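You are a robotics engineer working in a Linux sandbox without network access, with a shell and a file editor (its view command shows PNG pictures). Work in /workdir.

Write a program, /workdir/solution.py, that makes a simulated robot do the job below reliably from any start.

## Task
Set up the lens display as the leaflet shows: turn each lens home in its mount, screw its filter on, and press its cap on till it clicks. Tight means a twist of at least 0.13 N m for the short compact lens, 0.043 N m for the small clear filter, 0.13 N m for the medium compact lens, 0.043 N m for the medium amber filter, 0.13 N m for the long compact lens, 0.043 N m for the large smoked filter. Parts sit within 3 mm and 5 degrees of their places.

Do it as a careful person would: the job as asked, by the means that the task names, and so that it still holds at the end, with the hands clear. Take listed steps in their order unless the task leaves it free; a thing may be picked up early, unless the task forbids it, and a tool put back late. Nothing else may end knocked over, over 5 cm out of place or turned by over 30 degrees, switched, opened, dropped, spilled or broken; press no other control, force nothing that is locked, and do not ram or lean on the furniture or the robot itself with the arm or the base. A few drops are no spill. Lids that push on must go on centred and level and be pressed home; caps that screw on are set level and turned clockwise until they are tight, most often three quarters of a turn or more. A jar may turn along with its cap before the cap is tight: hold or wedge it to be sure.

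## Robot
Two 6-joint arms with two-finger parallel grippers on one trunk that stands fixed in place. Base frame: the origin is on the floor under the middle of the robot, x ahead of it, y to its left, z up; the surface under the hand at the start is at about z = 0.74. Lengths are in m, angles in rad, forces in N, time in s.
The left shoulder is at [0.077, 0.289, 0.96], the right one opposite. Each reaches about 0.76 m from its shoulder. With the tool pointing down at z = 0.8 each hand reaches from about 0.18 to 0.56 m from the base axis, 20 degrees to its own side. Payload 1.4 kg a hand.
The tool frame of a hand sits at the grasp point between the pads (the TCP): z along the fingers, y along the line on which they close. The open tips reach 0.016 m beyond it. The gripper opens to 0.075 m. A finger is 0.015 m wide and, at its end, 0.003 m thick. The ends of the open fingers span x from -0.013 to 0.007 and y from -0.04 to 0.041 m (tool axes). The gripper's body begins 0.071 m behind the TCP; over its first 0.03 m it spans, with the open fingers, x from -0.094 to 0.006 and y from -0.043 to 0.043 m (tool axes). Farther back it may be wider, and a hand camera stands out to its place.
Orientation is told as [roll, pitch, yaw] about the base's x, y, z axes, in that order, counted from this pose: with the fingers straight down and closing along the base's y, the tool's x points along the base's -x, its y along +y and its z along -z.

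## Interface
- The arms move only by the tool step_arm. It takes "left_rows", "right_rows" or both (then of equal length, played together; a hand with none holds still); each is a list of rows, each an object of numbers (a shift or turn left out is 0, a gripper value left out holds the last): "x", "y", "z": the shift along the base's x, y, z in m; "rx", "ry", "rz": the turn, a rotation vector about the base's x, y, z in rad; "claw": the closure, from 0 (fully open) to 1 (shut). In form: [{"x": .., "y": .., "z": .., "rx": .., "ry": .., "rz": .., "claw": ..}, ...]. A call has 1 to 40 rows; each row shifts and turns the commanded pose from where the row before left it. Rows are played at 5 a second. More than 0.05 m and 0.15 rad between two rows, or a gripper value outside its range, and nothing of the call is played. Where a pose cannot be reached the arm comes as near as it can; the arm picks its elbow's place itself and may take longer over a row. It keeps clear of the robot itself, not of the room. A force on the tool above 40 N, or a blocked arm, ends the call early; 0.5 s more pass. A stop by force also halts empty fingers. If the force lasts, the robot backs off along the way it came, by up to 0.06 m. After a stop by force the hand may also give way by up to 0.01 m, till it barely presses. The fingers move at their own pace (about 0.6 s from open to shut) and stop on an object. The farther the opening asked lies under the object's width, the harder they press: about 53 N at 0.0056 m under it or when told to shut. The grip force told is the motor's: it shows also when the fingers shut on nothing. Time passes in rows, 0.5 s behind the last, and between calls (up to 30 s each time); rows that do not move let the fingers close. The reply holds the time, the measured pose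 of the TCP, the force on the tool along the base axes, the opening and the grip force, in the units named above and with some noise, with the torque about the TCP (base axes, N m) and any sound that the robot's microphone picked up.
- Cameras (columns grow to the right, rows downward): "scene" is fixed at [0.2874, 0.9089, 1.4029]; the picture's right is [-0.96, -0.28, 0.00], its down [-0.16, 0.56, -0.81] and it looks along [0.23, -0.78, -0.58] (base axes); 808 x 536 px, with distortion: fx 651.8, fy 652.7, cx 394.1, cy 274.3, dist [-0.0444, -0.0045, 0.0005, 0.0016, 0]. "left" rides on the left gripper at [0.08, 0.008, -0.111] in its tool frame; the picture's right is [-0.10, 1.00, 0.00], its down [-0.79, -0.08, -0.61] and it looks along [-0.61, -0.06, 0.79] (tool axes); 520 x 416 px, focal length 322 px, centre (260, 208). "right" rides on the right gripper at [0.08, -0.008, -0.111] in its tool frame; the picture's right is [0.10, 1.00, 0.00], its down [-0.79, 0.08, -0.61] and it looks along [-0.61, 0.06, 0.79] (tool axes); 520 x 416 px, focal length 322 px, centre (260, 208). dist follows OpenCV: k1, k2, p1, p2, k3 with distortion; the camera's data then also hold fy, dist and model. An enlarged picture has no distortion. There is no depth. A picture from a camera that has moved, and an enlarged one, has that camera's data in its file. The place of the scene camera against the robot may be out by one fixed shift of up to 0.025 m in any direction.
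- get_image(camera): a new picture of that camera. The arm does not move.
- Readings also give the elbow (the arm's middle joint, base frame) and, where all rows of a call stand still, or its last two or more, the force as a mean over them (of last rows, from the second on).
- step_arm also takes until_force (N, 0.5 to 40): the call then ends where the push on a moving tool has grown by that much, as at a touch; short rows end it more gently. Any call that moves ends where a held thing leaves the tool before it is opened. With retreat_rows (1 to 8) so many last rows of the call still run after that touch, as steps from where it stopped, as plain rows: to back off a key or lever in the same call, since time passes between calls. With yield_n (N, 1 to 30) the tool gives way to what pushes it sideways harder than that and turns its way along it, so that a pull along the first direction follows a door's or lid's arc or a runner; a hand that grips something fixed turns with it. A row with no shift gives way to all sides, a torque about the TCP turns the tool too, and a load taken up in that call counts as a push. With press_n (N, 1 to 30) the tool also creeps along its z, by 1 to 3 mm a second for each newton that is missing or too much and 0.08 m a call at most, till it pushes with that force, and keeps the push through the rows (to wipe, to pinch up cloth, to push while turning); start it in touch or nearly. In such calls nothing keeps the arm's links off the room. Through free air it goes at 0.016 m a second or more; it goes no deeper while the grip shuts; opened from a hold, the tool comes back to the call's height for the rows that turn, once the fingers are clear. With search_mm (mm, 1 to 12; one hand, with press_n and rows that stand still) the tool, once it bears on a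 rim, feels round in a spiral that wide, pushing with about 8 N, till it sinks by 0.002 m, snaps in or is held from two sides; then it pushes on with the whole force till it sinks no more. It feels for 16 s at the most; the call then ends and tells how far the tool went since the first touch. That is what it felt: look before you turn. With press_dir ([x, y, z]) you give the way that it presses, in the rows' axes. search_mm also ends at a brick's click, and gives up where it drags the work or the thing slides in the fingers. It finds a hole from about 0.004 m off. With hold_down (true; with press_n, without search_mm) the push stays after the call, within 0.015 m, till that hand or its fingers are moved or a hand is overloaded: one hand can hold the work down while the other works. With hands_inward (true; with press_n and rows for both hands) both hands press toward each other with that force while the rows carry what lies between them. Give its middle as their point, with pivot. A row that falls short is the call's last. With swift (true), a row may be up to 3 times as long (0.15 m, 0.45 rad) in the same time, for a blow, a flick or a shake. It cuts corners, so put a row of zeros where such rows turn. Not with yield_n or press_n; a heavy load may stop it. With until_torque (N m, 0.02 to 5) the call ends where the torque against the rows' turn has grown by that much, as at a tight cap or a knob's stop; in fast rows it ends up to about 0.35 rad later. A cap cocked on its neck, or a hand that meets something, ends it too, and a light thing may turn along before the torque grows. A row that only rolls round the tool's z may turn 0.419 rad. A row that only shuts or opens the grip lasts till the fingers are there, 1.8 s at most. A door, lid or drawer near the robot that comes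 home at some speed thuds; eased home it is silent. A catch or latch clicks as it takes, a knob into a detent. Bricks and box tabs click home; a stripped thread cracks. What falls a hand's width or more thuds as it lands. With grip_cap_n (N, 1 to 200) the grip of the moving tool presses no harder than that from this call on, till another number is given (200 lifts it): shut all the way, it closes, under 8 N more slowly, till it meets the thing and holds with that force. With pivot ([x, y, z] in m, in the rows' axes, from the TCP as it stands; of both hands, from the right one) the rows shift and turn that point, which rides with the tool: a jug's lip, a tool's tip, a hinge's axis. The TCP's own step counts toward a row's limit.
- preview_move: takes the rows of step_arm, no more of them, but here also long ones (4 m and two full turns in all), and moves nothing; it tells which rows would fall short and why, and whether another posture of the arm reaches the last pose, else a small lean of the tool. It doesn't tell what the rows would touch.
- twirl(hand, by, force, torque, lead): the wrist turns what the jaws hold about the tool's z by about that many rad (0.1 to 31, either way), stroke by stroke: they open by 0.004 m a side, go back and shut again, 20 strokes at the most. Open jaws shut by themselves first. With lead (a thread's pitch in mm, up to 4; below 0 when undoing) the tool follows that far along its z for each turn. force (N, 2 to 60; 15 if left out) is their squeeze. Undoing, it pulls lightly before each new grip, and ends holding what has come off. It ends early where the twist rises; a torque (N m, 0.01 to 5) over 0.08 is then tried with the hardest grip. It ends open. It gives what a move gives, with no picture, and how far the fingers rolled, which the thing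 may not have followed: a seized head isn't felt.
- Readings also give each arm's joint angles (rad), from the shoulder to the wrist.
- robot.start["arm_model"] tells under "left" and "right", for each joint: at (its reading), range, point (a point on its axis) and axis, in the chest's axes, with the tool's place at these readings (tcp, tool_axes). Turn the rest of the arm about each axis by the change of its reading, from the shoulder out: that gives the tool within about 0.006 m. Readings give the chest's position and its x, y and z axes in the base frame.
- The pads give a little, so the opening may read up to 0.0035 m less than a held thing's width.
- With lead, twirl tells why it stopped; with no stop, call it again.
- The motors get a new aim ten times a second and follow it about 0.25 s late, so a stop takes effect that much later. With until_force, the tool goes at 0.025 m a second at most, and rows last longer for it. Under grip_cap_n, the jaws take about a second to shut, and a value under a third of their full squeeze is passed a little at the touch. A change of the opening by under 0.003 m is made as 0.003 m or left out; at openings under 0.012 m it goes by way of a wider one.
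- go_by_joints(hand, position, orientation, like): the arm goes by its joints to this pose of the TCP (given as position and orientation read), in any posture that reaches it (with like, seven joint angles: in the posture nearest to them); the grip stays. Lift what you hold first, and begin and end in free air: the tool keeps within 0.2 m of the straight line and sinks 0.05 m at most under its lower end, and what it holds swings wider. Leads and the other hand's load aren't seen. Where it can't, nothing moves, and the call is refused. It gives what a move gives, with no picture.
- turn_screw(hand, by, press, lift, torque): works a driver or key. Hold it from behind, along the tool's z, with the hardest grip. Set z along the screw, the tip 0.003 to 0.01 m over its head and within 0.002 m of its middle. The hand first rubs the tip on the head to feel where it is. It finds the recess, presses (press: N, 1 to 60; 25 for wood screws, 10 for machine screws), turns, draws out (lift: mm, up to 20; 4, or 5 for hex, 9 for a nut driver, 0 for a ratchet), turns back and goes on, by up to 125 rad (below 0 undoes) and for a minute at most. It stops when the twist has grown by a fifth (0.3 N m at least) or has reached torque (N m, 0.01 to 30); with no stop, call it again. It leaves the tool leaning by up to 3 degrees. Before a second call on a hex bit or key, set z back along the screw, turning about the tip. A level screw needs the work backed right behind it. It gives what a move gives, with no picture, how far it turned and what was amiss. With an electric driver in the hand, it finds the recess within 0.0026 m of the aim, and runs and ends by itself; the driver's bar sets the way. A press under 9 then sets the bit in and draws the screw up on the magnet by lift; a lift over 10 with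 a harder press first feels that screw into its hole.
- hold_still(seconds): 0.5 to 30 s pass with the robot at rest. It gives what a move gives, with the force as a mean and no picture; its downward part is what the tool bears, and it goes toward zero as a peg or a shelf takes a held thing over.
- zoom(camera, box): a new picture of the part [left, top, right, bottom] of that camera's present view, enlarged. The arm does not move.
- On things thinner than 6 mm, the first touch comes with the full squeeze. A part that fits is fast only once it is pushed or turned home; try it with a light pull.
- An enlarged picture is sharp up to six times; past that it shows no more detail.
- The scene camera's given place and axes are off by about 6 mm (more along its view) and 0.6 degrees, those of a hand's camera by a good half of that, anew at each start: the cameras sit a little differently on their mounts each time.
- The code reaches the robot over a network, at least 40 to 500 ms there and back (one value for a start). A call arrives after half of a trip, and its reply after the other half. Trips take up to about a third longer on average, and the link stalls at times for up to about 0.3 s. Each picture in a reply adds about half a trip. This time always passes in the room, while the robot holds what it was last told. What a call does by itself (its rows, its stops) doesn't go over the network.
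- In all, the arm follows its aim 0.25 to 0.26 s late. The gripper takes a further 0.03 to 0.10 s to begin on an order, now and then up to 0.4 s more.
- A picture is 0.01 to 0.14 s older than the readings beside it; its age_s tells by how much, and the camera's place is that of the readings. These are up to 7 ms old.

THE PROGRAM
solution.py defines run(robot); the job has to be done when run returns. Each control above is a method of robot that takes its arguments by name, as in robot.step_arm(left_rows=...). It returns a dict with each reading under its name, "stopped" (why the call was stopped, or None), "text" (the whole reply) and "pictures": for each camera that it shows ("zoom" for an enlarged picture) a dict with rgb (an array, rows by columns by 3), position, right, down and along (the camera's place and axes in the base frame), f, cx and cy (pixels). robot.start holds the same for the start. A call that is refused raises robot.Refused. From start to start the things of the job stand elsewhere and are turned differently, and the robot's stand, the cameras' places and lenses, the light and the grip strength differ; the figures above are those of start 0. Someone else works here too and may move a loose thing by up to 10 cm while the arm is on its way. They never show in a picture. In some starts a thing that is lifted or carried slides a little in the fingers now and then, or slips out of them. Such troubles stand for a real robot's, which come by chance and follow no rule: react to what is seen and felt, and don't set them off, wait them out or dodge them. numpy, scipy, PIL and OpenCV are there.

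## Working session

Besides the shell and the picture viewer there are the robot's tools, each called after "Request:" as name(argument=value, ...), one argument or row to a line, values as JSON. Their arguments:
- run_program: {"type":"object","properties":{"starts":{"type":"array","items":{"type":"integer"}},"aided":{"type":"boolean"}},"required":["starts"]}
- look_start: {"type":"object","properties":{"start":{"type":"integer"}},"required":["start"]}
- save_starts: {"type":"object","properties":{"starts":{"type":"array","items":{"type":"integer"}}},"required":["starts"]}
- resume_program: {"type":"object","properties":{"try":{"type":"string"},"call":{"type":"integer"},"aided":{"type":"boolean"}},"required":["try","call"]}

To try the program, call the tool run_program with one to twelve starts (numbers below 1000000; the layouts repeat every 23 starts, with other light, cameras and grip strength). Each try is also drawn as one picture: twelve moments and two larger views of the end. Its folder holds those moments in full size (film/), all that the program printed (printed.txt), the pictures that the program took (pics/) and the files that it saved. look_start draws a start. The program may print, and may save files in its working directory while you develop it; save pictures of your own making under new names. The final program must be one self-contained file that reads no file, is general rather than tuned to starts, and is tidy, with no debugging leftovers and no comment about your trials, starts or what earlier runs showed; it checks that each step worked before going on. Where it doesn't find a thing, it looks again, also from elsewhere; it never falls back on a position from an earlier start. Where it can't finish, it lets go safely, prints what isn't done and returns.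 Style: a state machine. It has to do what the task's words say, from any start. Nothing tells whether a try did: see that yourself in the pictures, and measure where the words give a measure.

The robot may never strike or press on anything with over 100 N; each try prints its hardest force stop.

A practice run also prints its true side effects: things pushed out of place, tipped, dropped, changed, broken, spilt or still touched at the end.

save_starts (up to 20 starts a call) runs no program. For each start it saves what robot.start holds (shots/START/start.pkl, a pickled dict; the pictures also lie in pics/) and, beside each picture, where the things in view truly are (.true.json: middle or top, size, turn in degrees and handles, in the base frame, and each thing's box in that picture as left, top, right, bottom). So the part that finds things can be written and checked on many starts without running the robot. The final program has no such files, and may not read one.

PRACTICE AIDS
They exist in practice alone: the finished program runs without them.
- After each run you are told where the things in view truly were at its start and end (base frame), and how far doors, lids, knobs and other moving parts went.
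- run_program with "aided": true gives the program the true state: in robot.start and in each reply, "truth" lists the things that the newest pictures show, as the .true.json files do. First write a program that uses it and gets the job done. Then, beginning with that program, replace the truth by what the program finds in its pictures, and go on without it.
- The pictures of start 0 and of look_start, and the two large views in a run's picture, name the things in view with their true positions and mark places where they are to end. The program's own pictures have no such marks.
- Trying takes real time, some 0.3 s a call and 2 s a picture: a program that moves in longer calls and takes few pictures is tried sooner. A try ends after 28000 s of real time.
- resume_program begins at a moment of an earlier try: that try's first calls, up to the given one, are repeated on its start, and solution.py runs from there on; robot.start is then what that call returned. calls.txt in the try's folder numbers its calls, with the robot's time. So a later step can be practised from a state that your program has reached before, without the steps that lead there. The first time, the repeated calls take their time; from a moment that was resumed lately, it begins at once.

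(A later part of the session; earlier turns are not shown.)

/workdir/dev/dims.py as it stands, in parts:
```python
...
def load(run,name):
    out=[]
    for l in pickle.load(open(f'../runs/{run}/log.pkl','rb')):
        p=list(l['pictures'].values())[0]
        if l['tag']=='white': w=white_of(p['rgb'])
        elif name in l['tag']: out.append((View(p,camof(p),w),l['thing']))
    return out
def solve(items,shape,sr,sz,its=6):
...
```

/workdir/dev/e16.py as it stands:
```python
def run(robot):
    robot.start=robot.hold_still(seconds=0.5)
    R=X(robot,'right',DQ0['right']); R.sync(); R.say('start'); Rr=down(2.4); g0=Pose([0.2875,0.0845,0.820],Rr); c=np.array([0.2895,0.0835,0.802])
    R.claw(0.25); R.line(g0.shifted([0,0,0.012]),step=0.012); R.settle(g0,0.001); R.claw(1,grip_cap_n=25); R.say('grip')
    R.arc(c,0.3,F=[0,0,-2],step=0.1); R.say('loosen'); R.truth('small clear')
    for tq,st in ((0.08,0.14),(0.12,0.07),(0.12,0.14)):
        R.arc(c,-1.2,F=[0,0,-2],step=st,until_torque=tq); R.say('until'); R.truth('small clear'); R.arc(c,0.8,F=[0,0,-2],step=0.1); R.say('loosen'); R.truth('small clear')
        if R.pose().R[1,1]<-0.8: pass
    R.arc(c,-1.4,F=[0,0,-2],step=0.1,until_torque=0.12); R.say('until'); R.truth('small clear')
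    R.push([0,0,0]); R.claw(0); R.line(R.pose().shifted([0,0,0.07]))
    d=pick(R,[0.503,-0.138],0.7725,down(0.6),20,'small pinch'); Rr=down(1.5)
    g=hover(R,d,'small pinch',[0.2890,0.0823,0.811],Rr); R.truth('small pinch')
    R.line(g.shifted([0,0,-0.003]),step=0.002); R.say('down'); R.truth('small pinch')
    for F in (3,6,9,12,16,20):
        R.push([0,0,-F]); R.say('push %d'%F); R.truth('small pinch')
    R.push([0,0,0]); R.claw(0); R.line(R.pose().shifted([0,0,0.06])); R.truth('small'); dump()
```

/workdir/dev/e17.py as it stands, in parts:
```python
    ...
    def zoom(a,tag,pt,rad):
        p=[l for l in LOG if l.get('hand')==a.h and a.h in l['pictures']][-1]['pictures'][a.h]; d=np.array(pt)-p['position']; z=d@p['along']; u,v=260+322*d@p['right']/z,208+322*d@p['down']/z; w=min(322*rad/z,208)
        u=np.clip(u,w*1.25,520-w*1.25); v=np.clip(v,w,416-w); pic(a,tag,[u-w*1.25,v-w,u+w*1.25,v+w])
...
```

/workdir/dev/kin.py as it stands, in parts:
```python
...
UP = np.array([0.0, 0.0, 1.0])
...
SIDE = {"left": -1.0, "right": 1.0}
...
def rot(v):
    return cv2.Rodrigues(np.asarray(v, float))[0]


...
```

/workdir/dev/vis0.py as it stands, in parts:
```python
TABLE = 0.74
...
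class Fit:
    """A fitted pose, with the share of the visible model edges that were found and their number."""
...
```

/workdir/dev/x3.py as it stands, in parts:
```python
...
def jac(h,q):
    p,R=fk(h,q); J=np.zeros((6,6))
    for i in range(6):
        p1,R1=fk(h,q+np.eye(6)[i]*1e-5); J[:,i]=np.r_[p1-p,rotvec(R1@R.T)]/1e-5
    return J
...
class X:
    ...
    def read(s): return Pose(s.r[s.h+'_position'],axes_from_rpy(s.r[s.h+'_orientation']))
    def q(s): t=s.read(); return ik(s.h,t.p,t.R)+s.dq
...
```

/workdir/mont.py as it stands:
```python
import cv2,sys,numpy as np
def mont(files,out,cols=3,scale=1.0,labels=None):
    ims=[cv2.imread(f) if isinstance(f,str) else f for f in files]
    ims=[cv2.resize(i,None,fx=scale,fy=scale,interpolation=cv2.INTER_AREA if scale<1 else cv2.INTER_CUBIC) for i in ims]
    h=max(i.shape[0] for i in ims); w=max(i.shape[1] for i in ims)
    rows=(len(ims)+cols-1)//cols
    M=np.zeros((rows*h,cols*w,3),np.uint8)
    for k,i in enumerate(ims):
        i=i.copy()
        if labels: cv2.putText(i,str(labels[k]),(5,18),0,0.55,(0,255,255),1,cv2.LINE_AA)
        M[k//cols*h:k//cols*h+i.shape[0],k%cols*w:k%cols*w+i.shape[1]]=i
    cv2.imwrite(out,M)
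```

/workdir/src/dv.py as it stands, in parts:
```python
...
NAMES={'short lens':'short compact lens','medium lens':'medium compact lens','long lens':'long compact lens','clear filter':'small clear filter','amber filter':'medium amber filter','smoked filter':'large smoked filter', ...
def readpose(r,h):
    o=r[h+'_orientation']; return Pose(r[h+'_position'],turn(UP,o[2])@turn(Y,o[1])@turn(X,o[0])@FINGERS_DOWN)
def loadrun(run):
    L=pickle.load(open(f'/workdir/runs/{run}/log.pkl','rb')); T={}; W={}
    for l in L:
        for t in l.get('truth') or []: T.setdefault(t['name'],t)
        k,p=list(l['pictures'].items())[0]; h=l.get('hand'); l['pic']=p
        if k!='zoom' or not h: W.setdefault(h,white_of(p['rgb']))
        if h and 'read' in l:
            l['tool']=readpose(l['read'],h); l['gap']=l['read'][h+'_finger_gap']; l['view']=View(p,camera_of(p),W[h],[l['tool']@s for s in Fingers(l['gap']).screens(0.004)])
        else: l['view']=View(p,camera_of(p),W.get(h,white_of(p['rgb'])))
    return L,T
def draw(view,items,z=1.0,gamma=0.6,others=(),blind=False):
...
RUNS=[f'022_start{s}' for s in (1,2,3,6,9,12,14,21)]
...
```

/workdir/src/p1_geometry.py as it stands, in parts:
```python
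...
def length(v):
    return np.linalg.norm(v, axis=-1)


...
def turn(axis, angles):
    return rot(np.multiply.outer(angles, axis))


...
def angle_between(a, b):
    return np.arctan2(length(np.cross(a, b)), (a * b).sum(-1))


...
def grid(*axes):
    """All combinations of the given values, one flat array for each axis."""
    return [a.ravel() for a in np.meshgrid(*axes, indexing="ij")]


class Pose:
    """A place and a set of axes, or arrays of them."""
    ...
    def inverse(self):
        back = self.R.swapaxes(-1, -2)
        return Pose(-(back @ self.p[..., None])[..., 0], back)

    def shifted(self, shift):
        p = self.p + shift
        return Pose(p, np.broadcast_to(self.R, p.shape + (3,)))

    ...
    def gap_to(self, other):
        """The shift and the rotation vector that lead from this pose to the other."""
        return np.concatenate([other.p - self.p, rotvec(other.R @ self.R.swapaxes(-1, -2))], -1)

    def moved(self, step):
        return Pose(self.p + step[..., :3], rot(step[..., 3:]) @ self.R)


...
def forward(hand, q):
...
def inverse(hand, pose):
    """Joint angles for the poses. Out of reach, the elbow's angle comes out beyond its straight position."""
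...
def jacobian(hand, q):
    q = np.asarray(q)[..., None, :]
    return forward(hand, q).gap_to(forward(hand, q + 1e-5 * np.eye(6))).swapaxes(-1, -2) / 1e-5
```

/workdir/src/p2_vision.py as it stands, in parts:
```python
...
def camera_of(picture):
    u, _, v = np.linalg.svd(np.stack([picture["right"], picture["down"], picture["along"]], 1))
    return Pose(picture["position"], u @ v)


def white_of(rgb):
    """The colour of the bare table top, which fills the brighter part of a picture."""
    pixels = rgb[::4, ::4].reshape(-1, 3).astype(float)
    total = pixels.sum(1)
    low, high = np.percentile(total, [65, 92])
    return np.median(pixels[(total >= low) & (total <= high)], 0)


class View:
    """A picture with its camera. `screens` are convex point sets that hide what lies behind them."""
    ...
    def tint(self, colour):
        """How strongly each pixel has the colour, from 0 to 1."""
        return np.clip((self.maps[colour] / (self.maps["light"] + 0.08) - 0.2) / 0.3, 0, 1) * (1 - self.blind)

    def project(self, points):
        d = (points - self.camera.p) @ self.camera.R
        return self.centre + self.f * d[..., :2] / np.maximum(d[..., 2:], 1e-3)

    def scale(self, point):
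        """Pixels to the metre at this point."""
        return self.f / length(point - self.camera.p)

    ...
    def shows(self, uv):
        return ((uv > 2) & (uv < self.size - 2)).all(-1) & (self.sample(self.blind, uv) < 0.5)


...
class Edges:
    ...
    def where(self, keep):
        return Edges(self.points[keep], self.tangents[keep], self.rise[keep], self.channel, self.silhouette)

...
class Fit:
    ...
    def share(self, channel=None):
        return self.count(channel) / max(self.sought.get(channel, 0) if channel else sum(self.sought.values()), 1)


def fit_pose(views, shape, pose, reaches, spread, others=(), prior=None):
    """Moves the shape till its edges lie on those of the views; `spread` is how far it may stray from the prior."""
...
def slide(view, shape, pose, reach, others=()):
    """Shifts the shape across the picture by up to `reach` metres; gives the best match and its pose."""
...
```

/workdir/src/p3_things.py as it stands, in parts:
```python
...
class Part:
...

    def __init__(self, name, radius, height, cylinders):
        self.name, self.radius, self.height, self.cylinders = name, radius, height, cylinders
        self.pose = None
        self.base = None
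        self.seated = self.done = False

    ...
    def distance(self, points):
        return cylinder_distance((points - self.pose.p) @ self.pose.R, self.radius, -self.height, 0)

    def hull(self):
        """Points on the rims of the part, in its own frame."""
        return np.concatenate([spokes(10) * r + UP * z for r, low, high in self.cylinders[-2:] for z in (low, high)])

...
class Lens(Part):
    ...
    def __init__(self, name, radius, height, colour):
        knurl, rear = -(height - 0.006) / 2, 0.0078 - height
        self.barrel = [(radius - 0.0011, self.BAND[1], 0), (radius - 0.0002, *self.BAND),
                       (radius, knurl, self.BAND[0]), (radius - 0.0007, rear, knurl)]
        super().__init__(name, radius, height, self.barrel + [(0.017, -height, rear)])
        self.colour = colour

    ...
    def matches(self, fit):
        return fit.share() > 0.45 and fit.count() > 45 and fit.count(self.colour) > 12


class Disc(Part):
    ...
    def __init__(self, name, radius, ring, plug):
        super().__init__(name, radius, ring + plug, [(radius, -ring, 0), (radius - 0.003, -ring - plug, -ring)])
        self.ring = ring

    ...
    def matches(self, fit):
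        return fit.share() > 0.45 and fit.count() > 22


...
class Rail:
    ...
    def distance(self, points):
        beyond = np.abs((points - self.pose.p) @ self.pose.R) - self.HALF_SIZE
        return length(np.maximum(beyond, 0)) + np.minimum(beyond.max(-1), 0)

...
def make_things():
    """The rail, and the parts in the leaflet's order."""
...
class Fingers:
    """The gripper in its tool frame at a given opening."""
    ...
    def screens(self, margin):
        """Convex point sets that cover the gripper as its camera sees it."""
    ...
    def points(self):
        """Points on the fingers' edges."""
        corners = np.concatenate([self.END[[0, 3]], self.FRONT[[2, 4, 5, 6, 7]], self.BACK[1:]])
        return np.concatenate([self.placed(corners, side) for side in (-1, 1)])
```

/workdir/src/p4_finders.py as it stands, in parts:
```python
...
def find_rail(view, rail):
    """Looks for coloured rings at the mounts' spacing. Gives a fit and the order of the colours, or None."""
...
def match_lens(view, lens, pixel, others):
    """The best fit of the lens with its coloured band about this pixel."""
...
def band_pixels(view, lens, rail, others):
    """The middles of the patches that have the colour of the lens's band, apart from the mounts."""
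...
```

```bash
cd /workdir/src; cat > t3b.py <<'E'
from dv import *
D=pickle.load(open('s.pkl','rb'))
def sag(h,q):
    t=forward(h,q); J=jacobian(h,q); com=t.R@[-0.04,0,-0.1]; F=np.array([0,0,-10.]); return J.T@np.r_[F,np.cross(com,F)]
def fit(name,sig,show=False,k=np.zeros(6),shift=1e-5,tshift=1e-5):
  tot=[]; sg=np.r_[np.array(sig)*DEG,[.3*DEG]*3,[shift]*3,[tshift]*3,.0005,.0005,.005]
  for run,h,p,R,S in D:
    tr=Pose(p,R); Q=np.array([s[0]+k*sag(h,s[0]) for s in S]); Z=Pose([s[1] for s in S],[s[2] for s in S]); W=np.array([s[3] for s in S])
    def res(x):
        m=(forward(h,Q+x[:6])@Pose(x[12:15],rot(x[6:9]))).shifted(x[9:12])@Z
        return np.r_[x/sg,(W@m.gap_to(tr.moved(np.array([x[15],x[16],0,0,0,x[17]])))[...,None]).ravel()]
    r=least_squares(res,np.zeros(18),x_scale=0.01); x=r.x; ev=r.cost+0.5*np.linalg.slogdet(r.jac.T@r.jac)[1]+np.log(sg).sum(); tot.append((r.cost,ev))
    if show: print(name,run[4:],h[0],'dq',(x[:6]/DEG).round(1),'rot',(x[6:9]/DEG).round(1),(x[9:15]*1000).round(1),'%.1f'%r.cost)
  print(name,np.sum(tot,0).round(0))
if __name__=='__main__':
  fit('joints wide',[1.5,2,2,3,3,3],True)
  fit('joints',[.8,.6,.6,2,1.2,2])
  fit('base',[.8,.6,.6,2,1.2,2],shift=0.006)
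  fit('tool',[.8,.6,.6,2,1.2,2],tshift=0.006)
  fit('both',[.8,.6,.6,2,1.2,2],shift=0.006,tshift=0.004)
  for k in ([0,.003,0,0,0,0],[0,0,.003,0,0,0],[0,0,0,.01,.01,0],[0,.002,.002,.01,.01,0]): fit('sag %s'%k,[.8,.6,.6,2,1.2,2],shift=0.006,k=np.array(k))
E
python t3b.py
```

```text
joints wide start1 l dq [-0.5 -2.2  2.9 -2.8 -1.9  0.9] rot [ 0.4 -0.7  0. ] [-0.  0. -0.  0. -0. -0.] 26.7
joints wide start1 r dq [ 0.1 -0.3  0.3  0.8  1.6  1.9] rot [-0.1 -0.3  0. ] [ 0.  0. -0. -0.  0.  0.] 5.4
joints wide start2 l dq [-0.3 -0.2 -0.4  1.3  0.4 -1.8] rot [-0.2  0.3 -0. ] [ 0. -0.  0.  0.  0. -0.] 35.1
joints wide start2 r dq [-1.4  0.1  0.7  1.6 -0.4 -4.1] rot [-0.2 -0.2 -0.1] [ 0.  0. -0.  0.  0. -0.] 8.4
joints wide start3 l dq [-1.3 -0.5  0.   1.  -1.8 -0.5] rot [-0.2  0.2  0. ] [ 0. -0.  0.  0.  0. -0.] 17.0
joints wide start3 r dq [-0.  -0.7  0.9 -0.5 -0.4 -0.1] rot [ 0.2  0.1 -0. ] [-0. -0.  0.  0.  0. -0.] 8.8
joints wide start6 l dq [ 0.  -1.3  1.3 -0.6  0.5 -0.8] rot [-0.  0. -0.] [-0.  0. -0.  0.  0. -0.] 13.3
joints wide start6 r dq [-0.8  0.3 -0.   1.  -0.6  0.8] rot [-0.  -0.9 -0.1] [-0. -0. -0.  0.  0. -0.] 18.6
joints wide start9 l dq [ 0.5 -0.6  0.1 -0.4  0.9 -0.6] rot [-0.3 -0.4 -0.1] [-0.  0.  0.  0.  0. -0.] 32.1
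joints wide start9 r dq [-0.2 -1.2  1.7 -1.  -0.8 -1.5] rot [ 0.  -0.1 -0.1] [-0. -0. -0.  0.  0. -0.] 6.6
joints wide start12 l dq [-0.1 -0.2  0.1  0.7 -0.  -1. ] rot [-0.1 -0.3  0. ] [ 0. -0.  0. -0.  0. -0.] 11.3
joints wide start12 r dq [ 1.8 -1.3  1.4 -2.1  2.5 -3.5] rot [ 0.1  0.  -0.1] [-0. -0. -0.  0.  0. -0.] 7.5
joints wide start14 l dq [ 0.6 -0.8  0.6 -0.4  0.6  0. ] rot [-0.5 -0.1 -0. ] [-0.  0. -0.  0.  0.  0.] 8.6
joints wide start14 r dq [ 1.4 -2.3  2.6 -2.2  2.6  2.7] rot [ 0.1 -0.4 -0.1] [-0. -0. -0.  0.  0. -0.] 16.5
joints wide start21 l dq [-1.3 -0.4 -0.1  1.7 -0.5 -4. ] rot [-0.   0.2 -0. ] [ 0. -0.  0.  0.  0. -0.] 65.5
joints wide start21 r dq [-1.7  0.4  0.2  2.7  1.1 -0.3] rot [-0.5 -0.2 -0.1] [ 0.  0.  0. -0.  0. -0.] 10.4
joints wide [292. 591.]
joints [333. 565.]
base [201. 469.]
tool [257. 557.]
both [163. 477.]
sag [0, 0.003, 0, 0, 0, 0] [220. 488.]
sag [0, 0, 0.003, 0, 0, 0] [185. 453.]
sag [0, 0, 0, 0.01, 0.01, 0] [173. 441.]
sag [0, 0.002, 0.002, 0.01, 0.01, 0] [173. 442.]
```

```bash
cd /workdir/src
cat > t3c.py <<'E'
from dv import *
import t3b
for a,b,c,d in ((0,0,0.014,0),(0,0,0.028,0),(0,0.01,0.014,0),(0,0.01,0.028,0),(-0.01,0.01,0.02,0),(0,0.01,0.02,0.02),(0,0.01,0.02,-0.02),(0,0.02,0.04,0)):
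    t3b.sag=lambda h,q:np.array([0,a*np.sin(q[1]),b*np.sin(q[1]+q[2]-.24),c*np.sin(q[1:4].sum()),d*np.cos(q[4]),0])
    t3b.fit('sag %s'%[a,b,c,d],[.8,.6,.6,2,1.2,2],shift=0.006,k=np.ones(6))
for run in RUNS[:3]:
    L,T=loadrun(run)
    for h in SIDE:
        ls=[l for l in L if l.get('hand')==h]; m=ls[0]['tool'].inverse()@ls[0]['view'].camera
        E=np.array([l['tool'].gap_to(l['view'].camera@m.inverse()) for l in ls])*[1000,1000,1000,57,57,57]; print(run,h,np.abs(E).max(0).round(2),E.std(0).round(2),[int(white_of(l['pic']['rgb']).mean()) for l in ls])
E
python t3c.py
```

```text
sag [0, 0, 0.014, 0] [169. 438.]
sag [0, 0, 0.028, 0] [167. 435.]
sag [0, 0.01, 0.014, 0] [173. 441.]
sag [0, 0.01, 0.028, 0] [173. 441.]
sag [-0.01, 0.01, 0.02, 0] [207. 475.]
sag [0, 0.01, 0.02, 0.02] [189. 458.]
sag [0, 0.01, 0.02, -0.02] [177. 445.]
sag [0, 0.02, 0.04, 0] [209. 477.]
022_start1 left [0.84 1.61 1.74 0.09 0.29 0.12] [0.42 0.72 0.5  0.04 0.09 0.04] [182, 168, 194, 197, 204, 171, 170, 181, 174, 179, 177, 166, 190, 170, 164]
022_start1 right [1.13 1.58 0.89 0.16 0.31 0.34] [0.38 0.71 0.32 0.07 0.08 0.13] [181, 148, 156, 162, 170, 191, 183, 152, 166, 101, 95, 161, 139, 162, 140, 135, 129]
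022_start2 left [0.99 3.03 1.17 0.07 0.15 0.21] [0.39 0.98 0.46 0.04 0.07 0.1 ] [181, 166, 205, 189, 173, 180, 162, 174, 174, 150, 147, 179, 198, 156, 147]
022_start2 right [1.94 1.   1.37 0.29 0.54 0.09] [0.52 0.4  0.57 0.09 0.13 0.03] [202, 168, 165, 204, 205, 236, 210, 198, 222, 130, 118, 172, 168, 195, 168, 163, 169]
022_start3 left [1.79 1.35 1.56 0.12 0.68 0.37] [0.87 0.47 0.58 0.05 0.23 0.12] [202, 212, 221, 221, 209, 226, 213, 185, 209, 173, 167, 196, 186, 180, 173]
022_start3 right [1.49 1.64 0.43 0.09 0.2  0.24] [0.46 0.65 0.2  0.04 0.05 0.07] [169, 147, 134, 147, 183, 184, 193, 183, 191, 118, 107, 152, 135, 155, 132, 125, 124]
```

```bash
cd /workdir/src; cat > p5_arm.py <<'E'


# ---------------------------------------------------------------------------------------------------------------
# One arm: its corrected readings, its camera and its moves
# ---------------------------------------------------------------------------------------------------------------

class Trouble(Exception):
    """A step did not work; the message says how."""


OPEN = 0.075
STIFFNESS = np.array([80, 80, 80, 10, 10, 10.0])
BACKLASH = np.array([0.17, 0.55, 0.25, 0.3, 0.25, 0.3]) * DEG
LIFT = np.array([0, -1, 0.25, 0.75, 0, 0])
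BODY = np.concatenate([
    np.stack(grid([-0.088, -0.044, 0], [-0.04, 0, 0.04], [-0.077, -0.098], [0.007]), 1),
    [[0.08, 0, -0.111, 0.022], [0.045, 0, -0.125, 0.014], [0.01, 0, -0.135, 0.014],
     [-0.044, 0, -0.125, 0.036], [-0.044, 0, -0.17, 0.04]]])


def eased(count):
    """Fractions of a move that starts and ends gently."""
    return 0.5 - 0.5 * np.cos(np.arange(1, count + 1) * math.pi / count)


def wrench(force=(0, 0, 0), torque=(0, 0, 0)):
    return np.concatenate([force, torque]).astype(float)


def wrist_sag(q):
    return np.multiply.outer(0.02 * np.sin(q[..., 1:4].sum(-1)), np.eye(6)[3])


class Arm:
    """Joint angles `q` are as the motors read them; poses are corrected by the calibration."""

    def __init__(self, robot, hand):
        self.robot, self.hand = robot, hand
        self.offsets, self.shift = np.zeros(6), np.zeros(3)
        self.held = self.hold = None
        self.note(robot.start)
        self.aim, self.load = self.q, wrench()
        picture = robot.start["pictures"][hand]
        self.given_mount = self.mount = forward(hand, self.q).inverse() @ camera_of(picture)
        self.white = white_of(picture["rgb"])
        self.lens = View(picture, Pose(), self.white)

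    # Readings

    def note(self, reply):
        self.reply = reply
        roll, pitch, yaw = reply[self.hand + "_orientation"]
        axes = turn(UP, yaw) @ turn(Y, pitch) @ turn(X, roll) @ FINGERS_DOWN
        self.q = inverse(self.hand, Pose(reply[self.hand + "_position"], axes))
        self.gap = reply[self.hand + "_finger_gap"]

    def pose_at(self, q):
        return forward(self.hand, q + self.offsets + wrist_sag(q)).shifted(self.shift)

    def joints(self, pose):
        q = inverse(self.hand, pose.shifted(-self.shift))
        return q - self.offsets - wrist_sag(q)

    @property
    def pose(self):
        return self.pose_at(self.q)

    def heading_to(self, point):
        return math.atan2(*(point - SHOULDER[self.hand])[1::-1])

    def room(self, q):
        """How far the nearest joint is from its stop; a nearly straight elbow counts as at its stop."""
        return np.minimum(q - JOINT_LOW - np.eye(6)[2] * 0.12, JOINT_HIGH - q).min(-1)

    def twist(self):
        """The torque of the last joint, clockwise about the way the fingers point."""
        return SIDE[self.hand] * STIFFNESS[5] * (self.aim - self.q)[5]

    # Pictures

    def view_of(self, picture, gap):
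        tool = self.pose_at(inverse(self.hand, camera_of(picture) @ self.given_mount.inverse()))
        return View(picture, tool @ self.mount, self.white, [tool @ s for s in Fingers(gap).screens(0.0012)])

    def picture(self, box=None):
        if box is None:
            picture = self.robot.get_image(camera=self.hand)["pictures"][self.hand]
        else:
            picture = self.robot.zoom(camera=self.hand, box=box)["pictures"]["zoom"]
        self.q = inverse(self.hand, camera_of(picture) @ self.given_mount.inverse())
        return picture

    def look(self, points=None, margin=0.0):
        """A view, enlarged round the points if there are any."""
        box = None
        if points is not None:
            box = box_round(self.lens, (self.pose @ self.mount).inverse() @ points, margin)
        return self.view_of(self.picture(box), self.gap)

    # Commands

    def sync(self):
        """Makes the commanded pose the measured one."""
        self.aim, self.load = self.q, wrench()
        pose = forward(self.hand, self.q)
        angles = Rotation.from_matrix(pose.R @ FINGERS_DOWN).as_euler("xyz")
        self.note(self.robot.go_by_joints(hand=self.hand, position=pose.p.tolist(), orientation=angles.tolist()))

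    def send(self, aims, gap=None, **options):
        """Plays joint aims as rows. Gives the reason if the robot stopped early."""
        poses = forward(self.hand, np.array([self.aim, *aims]))
        rows, reached = [], []
        for step, aim in zip(poses[:-1].gap_to(poses[1:]), aims):
            count = int(max(length(step[:3]) / 0.049, length(step[3:]) / 0.149)) + 1
            rows += [dict(zip(("x", "y", "z", "rx", "ry", "rz"), (step / count).tolist())) for _ in range(count)]
        if gap is not None:
            rows[0]["claw"] = float(np.clip(1 - gap / OPEN, 0, 1))
        for first in range(0, len(rows), 40):
            self.note(self.robot.step_arm(**{self.hand + "_rows": rows[first:first + 40]}, **options))
            if self.reply["stopped"]:
                self.aim, self.load = self.q, wrench()
                return self.reply["stopped"]
        self.aim = np.array(aims[-1])
        return None

    def give(self, q, load):
        """How far the soft joints must be led to exert this wrench."""
        return (jacobian(self.hand, q).swapaxes(-1, -2) @ load[..., None])[..., 0] / STIFFNESS

    def play(self, path, load=None, **options):
        """Follows joint angles, leading each joint by its backlash and by what the load needs."""
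        load = wrench() if load is None else load
        if self.held is not None and not self.held.seated:
            load = load + wrench(UP * self.held.weight)
        side = np.clip((self.aim - self.q - self.give(self.q, self.load)) / BACKLASH, -1, 1)
        ramp = np.minimum(np.arange(1, len(path) + 1) / min(3, len(path)), 1)[:, None]
        aims = path + self.give(path, self.load + (load - self.load) * ramp)
        for aim, step in zip(aims, np.diff([self.q, *path], axis=0)):
            side = np.clip(side + step / 0.002, -1, 1)
            aim += BACKLASH * side
        self.load = load
        return self.send(aims, **options)

    def follow(self, poses, load=None, **options):
        path = self.joints(poses)
        if self.room(path).min() < min(self.room(self.q), 0) - 0.04:
            raise Trouble(f"the way is beyond the {self.hand} arm's reach")
        return self.play(path, load, **options)

    def line(self, goal, pace=0.015, load=None, **options):
        """A straight move of about `pace` metres a row."""
        start = self.pose
        step = start.gap_to(goal)
        count = int(max(length(step[:3]) / pace, length(step[3:]) / 0.07)) + 1
        return self.follow(start.moved(eased(count)[:, None] * step), load, **options)

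    def nudge(self, goal):
        """One correction towards the goal that leaves alone the joints whose move would hardly matter."""
        lead, error = self.aim - self.q, self.pose.gap_to(goal)
        steady = self.give(self.q, self.load)
        weights = np.array([1, 1, 0.7, 0.05, 0.05, 0.02])
        damping = np.array([0.12, 0.08, 0.05, 0.015, 0.015, 0.02]) * (1 if length(error[:3]) < 0.0025 else 0.1)
        J = jacobian(self.hand, self.q) * weights[:, None]
        step = np.linalg.solve(J.T @ J + np.diag(damping ** 2), J.T @ (error * weights))
        step *= np.abs(step) * length(J.T) > 0.00025
        way = np.sign(step)
        lead = np.where(way != 0, steady + way * np.maximum(way * (lead - steady), BACKLASH), lead)
        count = int(length(error[:3]) / 0.004) + 1
        return self.send([self.q + lead + step * (k + 1) / count for k in range(count)])

    def settle(self, goal, across=0.0006, height=0.0008, tries=8):
        """Corrects till the hand is at the goal; tells how far off it remains."""
        for _ in range(tries):
            error = goal.p - self.pose.p
            if length(error[:2]) < across and abs(error[2]) < height:
                break
            if self.nudge(goal.shifted(UP * (-0.3 * error[2] if error[2] < -0.003 else 0))):
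                raise Trouble("the hand met something")
        return length(goal.p - self.pose.p)

    def press(self, load, rows=2, at=None):
        """Exerts a wrench where the hand is, or at the given pose."""
        q = self.q if at is None else self.joints(at)
        before, self.load = self.load, load
        return self.send([q + self.give(q, before + (load - before) * (k + 1) / rows) for k in range(rows)])

    def set_gap(self, gap, squeeze=None):
        options = {} if squeeze is None else {"grip_cap_n": squeeze}
        self.send([self.aim], gap, **options)

    # Keeping clear

    def clearances(self, tools, gap, obstacles, carried=None):
        """Least distances of the fingers and of the rest of the hand from each obstacle."""
        thin = Fingers(gap).points() if carried is None else np.concatenate([Fingers(gap).points(), carried])
        fingers, body = tools @ thin, tools @ BODY[:, :3]
        return (np.stack([thing.distance(fingers).min(-1) for thing in obstacles], -1),
                np.stack([(thing.distance(body) - BODY[:, 3]).min(-1) for thing in obstacles], -1))

    def travel(self, goal, obstacles, gap=None):
        """Goes to a pose by the joints, in as flat an arch as clears the obstacles."""
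        end = self.joints(goal)
        if self.room(end) < -0.04:
            raise Trouble(f"a place is beyond the {self.hand} arm's reach")
        s = np.linspace(0, 1, 41)[:, None]
        arch = np.sin(np.minimum(np.minimum(s, 1 - s) / 0.35, 1) * math.pi / 2)
        lifts = np.array([0, 0.05, 0.1, 0.16, 0.24, 0.34, 0.46, 0.6])
        paths = self.q + s * (end - self.q) + lifts[:, None, None] * arch * LIFT
        paths[..., 3] = np.minimum(paths[..., 3], max(JOINT_HIGH[3] - 0.05, self.q[3], end[3]))
        tools = self.pose_at(paths)
        carried = None if self.held is None else self.hold @ self.held.hull()
        clear = np.minimum(*self.clearances(tools, max(self.gap, gap or 0), obstacles, carried))
        from_start, from_end = (length(tools.p[0] - tools.p[0, k])[:, None] for k in (0, -1))
        wanted = np.minimum(0.035, np.minimum(clear[0, 0] + 0.25 * from_start, clear[0, -1] + 0.25 * from_end))
        best = (np.maximum(wanted - 0.003 - clear, 0).max((1, 2)) + 0.01 * lifts).argmin()
        steps = tools[best, :-1].gap_to(tools[best, 1:])
        time = np.cumsum([0, *np.maximum(length(steps[:, :3]) / 0.028, length(steps[:, 3:]) / 0.085)])
        moments = eased(int(time[-1]) + 2) * time[-1]
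        if self.play(np.stack([np.interp(moments, time, q) for q in paths[best].T], 1), gap=gap):
            raise Trouble(f"the {self.hand} arm was stopped on its way")


def box_round(view, points, margin):
    """A box of the picture's shape round the pixels of the points, with a margin in metres."""
    uv = view.project(points)
    low, high = uv.min(0), uv.max(0)
    size = high - low + 2 * margin * view.scale(points.mean(0))
    size = view.size * np.clip((size / view.size).max(), 1 / 6, 1)
    corner = np.clip((low + high - size) / 2, 0, view.size - size)
    return [int(round(value)) for value in (*corner, *(corner + size))]


def calibrate_camera(arm, pictures):
    """Finds where the camera sits, from pictures of the open fingers."""
    fingers = Fingers(OPEN)
    views = [View(picture, arm.given_mount, arm.white) for picture in pictures]
    guesses = [slide(view, fingers, Pose(arm.given_mount.axis * depth), 0.008)[1]
               for view in views for depth in (-0.008, 0, 0.008)]
    spread = (0.005, 0.005, 0.005, 0.002, 0.002, 0.002)
    fit = max((fit_pose(views, fingers, guess, (0.002, 0.001, 0.0006), spread, prior=Pose()) for guess in guesses),
              key=Fit.count)
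    if fit.share() < 0.5:
        raise Trouble(f"the {arm.hand} camera does not show the fingers")
    arm.mount = fit.pose.inverse() @ arm.given_mount


def calibrate_joints(arms, rail, sights):
    """Finds the offsets of the arms' readings, and the rail's place, from sights of the rail in many postures.

    A sight is an arm, its joint readings, the rail's pose in its tool frame and that pose's covariance.
    """
    spread = np.array([*np.array([0.8, 0.6, 0.6, 2, 1.3, 2.2]) * DEG, 0.01, 0.01, 0.01, 0.005, 0.005, 0.005])
    mounts, guess = [arm.mount for arm in arms], rail.pose
    weights = [np.linalg.cholesky(np.linalg.inv(covariance)).T for *_, covariance in sights]

    def errors(x):
        rail.pose = Pose([guess.p[0] + x[-3], guess.p[1] + x[-2], TABLE], turn(UP, x[-1]) @ guess.R)
        parts = []
        for arm, mount, own in zip(arms, mounts, x[:-3].reshape(-1, 12)):
            arm.offsets, arm.shift, arm.mount = own[:6], own[6:9], Pose(R=rot(own[9:])) @ mount
            parts.append(own / spread)
            mine = [(sight, weight) for sight, weight in zip(sights, weights) if sight[0] is arm]
            for (_, q, seen, _), weight in mine:
                tool = arm.pose_at(q)
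                parts.append(weight @ (tool @ Pose(R=rot(own[9:])) @ seen).gap_to(rail.pose))
                parts.append((tool.p - forward(arm.hand, q).p) / (0.008 * math.sqrt(len(mine))))
        return np.concatenate(parts)

    errors(least_squares(errors, np.zeros(12 * len(arms) + 3), loss="soft_l1", f_scale=2, x_scale=0.01).x)
E
sed -i 's/        rows, reached = \[\], \[\]/        rows = []/; s/for step, aim in zip(poses\[:-1\].gap_to(poses\[1:\]), aims):/for step in poses[:-1].gap_to(poses[1:]):/' p5_arm.py
python - <<'E'
import re
s=open('p3_things.py').read()
s=s.replace('''    def __init__(self, name, radius, height, cylinders):
        self.name, self.radius, self.height, self.cylinders = name, radius, height, cylinders
''','''    def __init__(self, name, radius, height, weight, cylinders):
        self.name, self.radius, self.height, self.weight, self.cylinders = name, radius, height, weight, cylinders
''').replace("super().__init__(name, radius, height, self.barrel","super().__init__(name, radius, height, 25 * height, self.barrel").replace("super().__init__(name, radius, ring + plug, [","super().__init__(name, radius, ring + plug, 0.1, [")
open('p3_things.py','w').write(s)
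E
cat >> dv.py <<'E'
class FakeRobot:
    def __init__(s,start): s.start=start
def setup(run):
    L=pickle.load(open(f'/workdir/runs/{run}/log.pkl','rb')); T={}; st=pickle.load(open('/workdir/shots/%s/start.pkl'%run.split('start')[1],'rb')); rail,parts=make_things(); arms={h:Arm(FakeRobot(st),h) for h in SIDE}; S=[]
    for l in L:
        for t in l.get('truth') or []: T.setdefault(t['name'],t)
        l['pic']=list(l['pictures'].values())[0]
        if l.get('hand'): l['gap']=l['read'][l['hand']+'_finger_gap']
    for h,a in arms.items():
        ls=[l for l in L if l.get('hand')==h]; a.white=np.median([white_of(l['pic']['rgb']) for l in ls if l['tag']=='survey'],0)
        calibrate_camera(a,[l['pic'] for l in ls if l['tag']=='fingers' and l['gap']>0.07])
        for l in ls:
            if l['tag']!='rail': continue
            v=a.view_of(l['pic'],l['gap']); r=find_rail(v,rail)
            if r is None: continue
            f,rail.colours=r; rail.pose=Pose([*f.pose.p[:2],TABLE],turn(UP,math.atan2(f.pose.R[1,0],f.pose.R[0,0]))); f=fit_pose([v],rail,f.pose,(0.002,0.001,0.0007),(.05,.05,.05,.2,.2,.2))
            q=inverse(h,camera_of(l['pic'])@a.given_mount.inverse()); S.append((a,q,a.pose_at(q).inverse()@f.pose,np.linalg.inv(f.information+np.eye(6))*4+np.diag(np.square([.001,.001,.001,.003,.003,.003]))))
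    calibrate_joints(list(arms.values()),rail,S)
    for l in L: l['view']=arms[l['hand']].view_of(l['pic'],l['gap']) if l.get('hand') else View(l['pic'],camera_of(l['pic']),white_of(l['pic']['rgb']))
    return L,T,arms,rail,parts
E
cat > t5.py <<'E'
from dv import *
ims=[];lab=[]
for run in RUNS:
    t0=time.time(); L,T,arms,rail,parts=setup(run); t=T['lens display rail']; tr=np.array([*t['centre'][:2],0.74])+0.0088*turn(UP,t['yaw']*DEG)@Y
    print(run,'rail err',((rail.pose.p-tr)*1000).round(1),[((a.offsets/DEG).round(1),(a.shift*1000).round(0)) for a in arms.values()],'%.1fs'%(time.time()-t0))
    for lens in parts[:3]:
        t=T[NAMES[lens.name]]; out=[]
        for l in L:
            if not(l['tag'] in('survey','scene','rail') and l.get('hand')!='right' or NAMES[lens.name] in l['tag']): continue
            v=l['view']; uv=v.project(np.array([t['centre']])); vis=v.shows(uv)[0]; got=0
            for px in band_pixels(v,lens,rail,[]):
                f=match_lens(v,lens,px,[]); lens.pose=f.pose; e=(lens.middle-t['centre'])*1000
                if lens.matches(f):
                    got=1; out.append('%s %.2f/%d e%d t%d'%(l['tag'][:2],f.share(),f.count(),length(e),angle_between(f.pose.axis,UP)/DEG))
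                    if length(e)>30 or abs(angle_between(f.pose.axis,UP)/DEG-t['tilt'])>12: ims.append(draw(v,[(lens,f.pose)],1)[:416,:520]); lab.append(run+lens.name)
            if vis and not got: out.append(l['tag'][:2]+' MISS')
        print('  ',lens.name,t['tilt'],' | '.join(out))
if ims: mont(ims[:12],'../v/a.png',4,0.9,lab)
E
time python t5.py
```

```text
022_start1 rail err [4.5 1.1 0. ] [(array([-0.2, -0.4, -0.2, -2.9, -1. ,  0.8]), array([-9.,  5., -1.])), (array([-0.1, -0.2,  0.1,  0.6,  1.5,  1.3]), array([4., 3., 1.]))] 2.4s
   short lens 0 su 0.73/99 e11 t1 | su 0.74/133 e9 t2 | ne 0.73/122 e8 t1 | zo MISS | sc MISS
   medium lens 90 su MISS | ne 0.86/150 e7 t89 | zo 0.90/160 e7 t89 | sc 0.82/150 e10 t91 | sc 0.82/150 e10 t91
   long lens 90 su MISS | ne 0.81/169 e4 t89 | zo 0.85/177 e4 t89 | sc 0.83/180 e7 t86
022_start2 rail err [-4.2  4.3  0. ] [(array([-0.2,  0. , -0.1,  1.3,  0.5, -1.3]), array([-1.,  3.,  2.])), (array([-0.3,  0. ,  0.2,  2.2, -0.3, -3.7]), array([ 5.,  1., -3.]))] 2.6s
   short lens 0 ra 0.87/69 e8 t2 | ne 0.74/126 e12 t2 | zo 0.53/91 e13 t1 | sc 0.77/127 e27 t5
   medium lens 0 su 0.73/138 e11 t2 | ra MISS | ne MISS | zo 0.64/111 e12 t1 | sc 0.81/157 e22 t5
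   long lens 90 su MISS | ra 0.77/130 e6 t89 | ne 0.86/170 e9 t89 | zo 0.85/166 e8 t89 | sc 0.80/174 e24 t90
022_start3 rail err [2.  0.1 0. ] [(array([-0.7, -0. , -0.1,  1.1, -1.5, -0. ]), array([5., 1., 2.])), (array([-0.4,  0.1, -0.1, -1. , -0.3, -0. ]), array([-5., -3.,  2.]))] 2.1s
   short lens 0 ra 0.77/128 e5 t2 | ra 0.75/125 e10 t1 | ne 0.83/144 e5 t0 | zo 0.86/149 e6 t0 | sc 0.79/141 e9 t3
   medium lens 90 su 0.87/141 e6 t89 | ra 0.71/89 e7 t90 | ra MISS | ne 0.91/158 e2 t90 | zo 0.90/155 e2 t89 | sc 0.75/135 e7 t91
   long lens 90 ra 0.84/156 e10 t89 | ne 0.81/158 e2 t89 | zo 0.87/169 e3 t89 | sc 0.89/184 e9 t89
022_start6 rail err [0.8 3.6 0. ] [(array([ 0. , -0.4, -0.1,  0. ,  1.6, -0.4]), array([-2., -0., -0.])), (array([-0.1, -0. ,  0.1,  0.5,  0.2,  0.1]), array([ 3.,  0., -2.]))] 2.2s
   short lens 21 su MISS | ra MISS | ne 0.83/136 e11 t21 | zo 0.94/154 e11 t21 | sc 0.76/127 e31 t20
   medium lens 0 su MISS | ra 0.87/165 e7 t0 | ne 0.81/145 e6 t0 | zo MISS | sc 0.54/83 e288 t20 | sc 0.80/152 e29 t3
   long lens 90 su 0.98/208 e5 t90 | su 0.95/183 e9 t90 | ne 0.93/198 e3 t90 | zo 0.93/197 e3 t90 | sc 0.70/146 e24 t88
022_start9 rail err [3.1 4.  0. ] [(array([-0. , -0.2, -0.2, -0.6,  1.3, -0.6]), array([-2., -2.,  2.])), (array([-0.1, -0.2, -0.1, -1.2, -1. , -1.5]), array([-2., -2., -1.]))] 2.5s
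   short lens 19 su MISS | ne 0.48/80 e3 t10 | zo MISS | sc 0.70/127 e17 t16
   medium lens 0 ra 0.80/69 e5 t2 | ra 0.79/150 e5 t1 | ne MISS | zo MISS | sc 0.80/155 e14 t7
   long lens 90 ne 0.88/183 e6 t89 | zo 0.60/125 e13 t89 | sc 0.69/140 e19 t94
022_start12 rail err [ 2.8 -4.2  0. ] [(array([ 0. ,  0. , -0.2,  0.7, -0.1, -2.2]), array([ 5., -3.,  1.])), (array([ 0.4, -0.3, -0.3, -2.3,  2.2, -3.3]), array([-10.,  -0.,  -1.]))] 2.7s
   short lens 0 su 0.54/88 e10 t19 | su 0.75/132 e5 t1 | ne MISS | zo 0.75/124 e5 t2 | sc 0.48/88 e220 t24
   medium lens 0 ne 0.46/85 e13 t2 | zo MISS | sc 0.83/165 e27 t4
   long lens 90 su MISS | ra 0.88/109 e9 t89 | ra 0.86/177 e10 t90 | ne 0.90/175 e5 t90 | zo 0.79/153 e4 t90 | sc 0.83/171 e28 t93
022_start14 rail err [6.  0.6 0. ] [(array([-0.3, -0. , -0.3, -1.1,  0.4, -0.4]), array([-2., -2.,  1.])), (array([-0.1, -0.3, -0.3, -2.8,  1. ,  1.8]), array([-9., -1., -1.]))] 2.4s
   short lens 0 su 0.73/128 e8 t3 | ne MISS | zo 0.79/130 e7 t1 | sc 0.80/142 e21 t3 | sc 0.79/142 e26 t4
   medium lens 0 ra 0.85/60 e10 t0 | ne MISS | zo MISS | sc 0.60/90 e420 t25 | sc 0.82/159 e25 t4
   long lens 90 su MISS | ra 0.70/151 e10 t89 | ne 0.88/173 e4 t89 | zo 0.85/168 e4 t90 | sc 0.67/144 e18 t89
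022_start21 rail err [-4.9  5.1  0. ] [(array([-0.4, -0.3,  0.2,  2.1,  0.6, -2.9]), array([1., 3., 1.])), (array([-0.5,  0.5, -0.2,  3. ,  1.1,  0.3]), array([ 4., -0., -0.]))] 2.7s
   short lens 0 ra 0.67/91 e9 t2 | ne 0.71/125 e11 t1 | zo 0.84/143 e11 t1 | sc 0.78/134 e14 t0
   medium lens 0 ne MISS | zo 0.80/149 e22 t0 | sc 0.80/153 e17 t1
   long lens 90 ne 0.71/152 e18 t89 | zo 0.91/194 e19 t89 | sc 0.61/133 e15 t88
real	0m48.359s
user	0m47.729s
sys	0m0.714s
```

```bash
cd /workdir/src; cat > t6.py <<'E'
from dv import *
import os
ims=[];lab=[]
for run in RUNS:
    L,T,arms,rail,parts=setup(run)
    for lens in parts[:3]:
        t=T[NAMES[lens.name]]
        if t['tilt']>45: continue
        for l in L:
            if not NAMES[lens.name] in l['tag']: continue
            v=l['view']; px=band_pixels(v,lens,rail,[]); fs=[match_lens(v,lens,p,[]) for p in px]
            if not any(lens.matches(f) for f in fs):
                im=draw(v,[(lens,f.pose) for f in fs],1); im[v.tint(lens.colour)>0.4]=(255,255,0); ims.append(im); lab.append(run+lens.name+' %d '%len(px)+' '.join('%.2f'%f.share() for f in fs))
mont(ims[:12],'../v/a.png',4,0.9,lab)
E
python t6.py
```

```text
(no output)
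```

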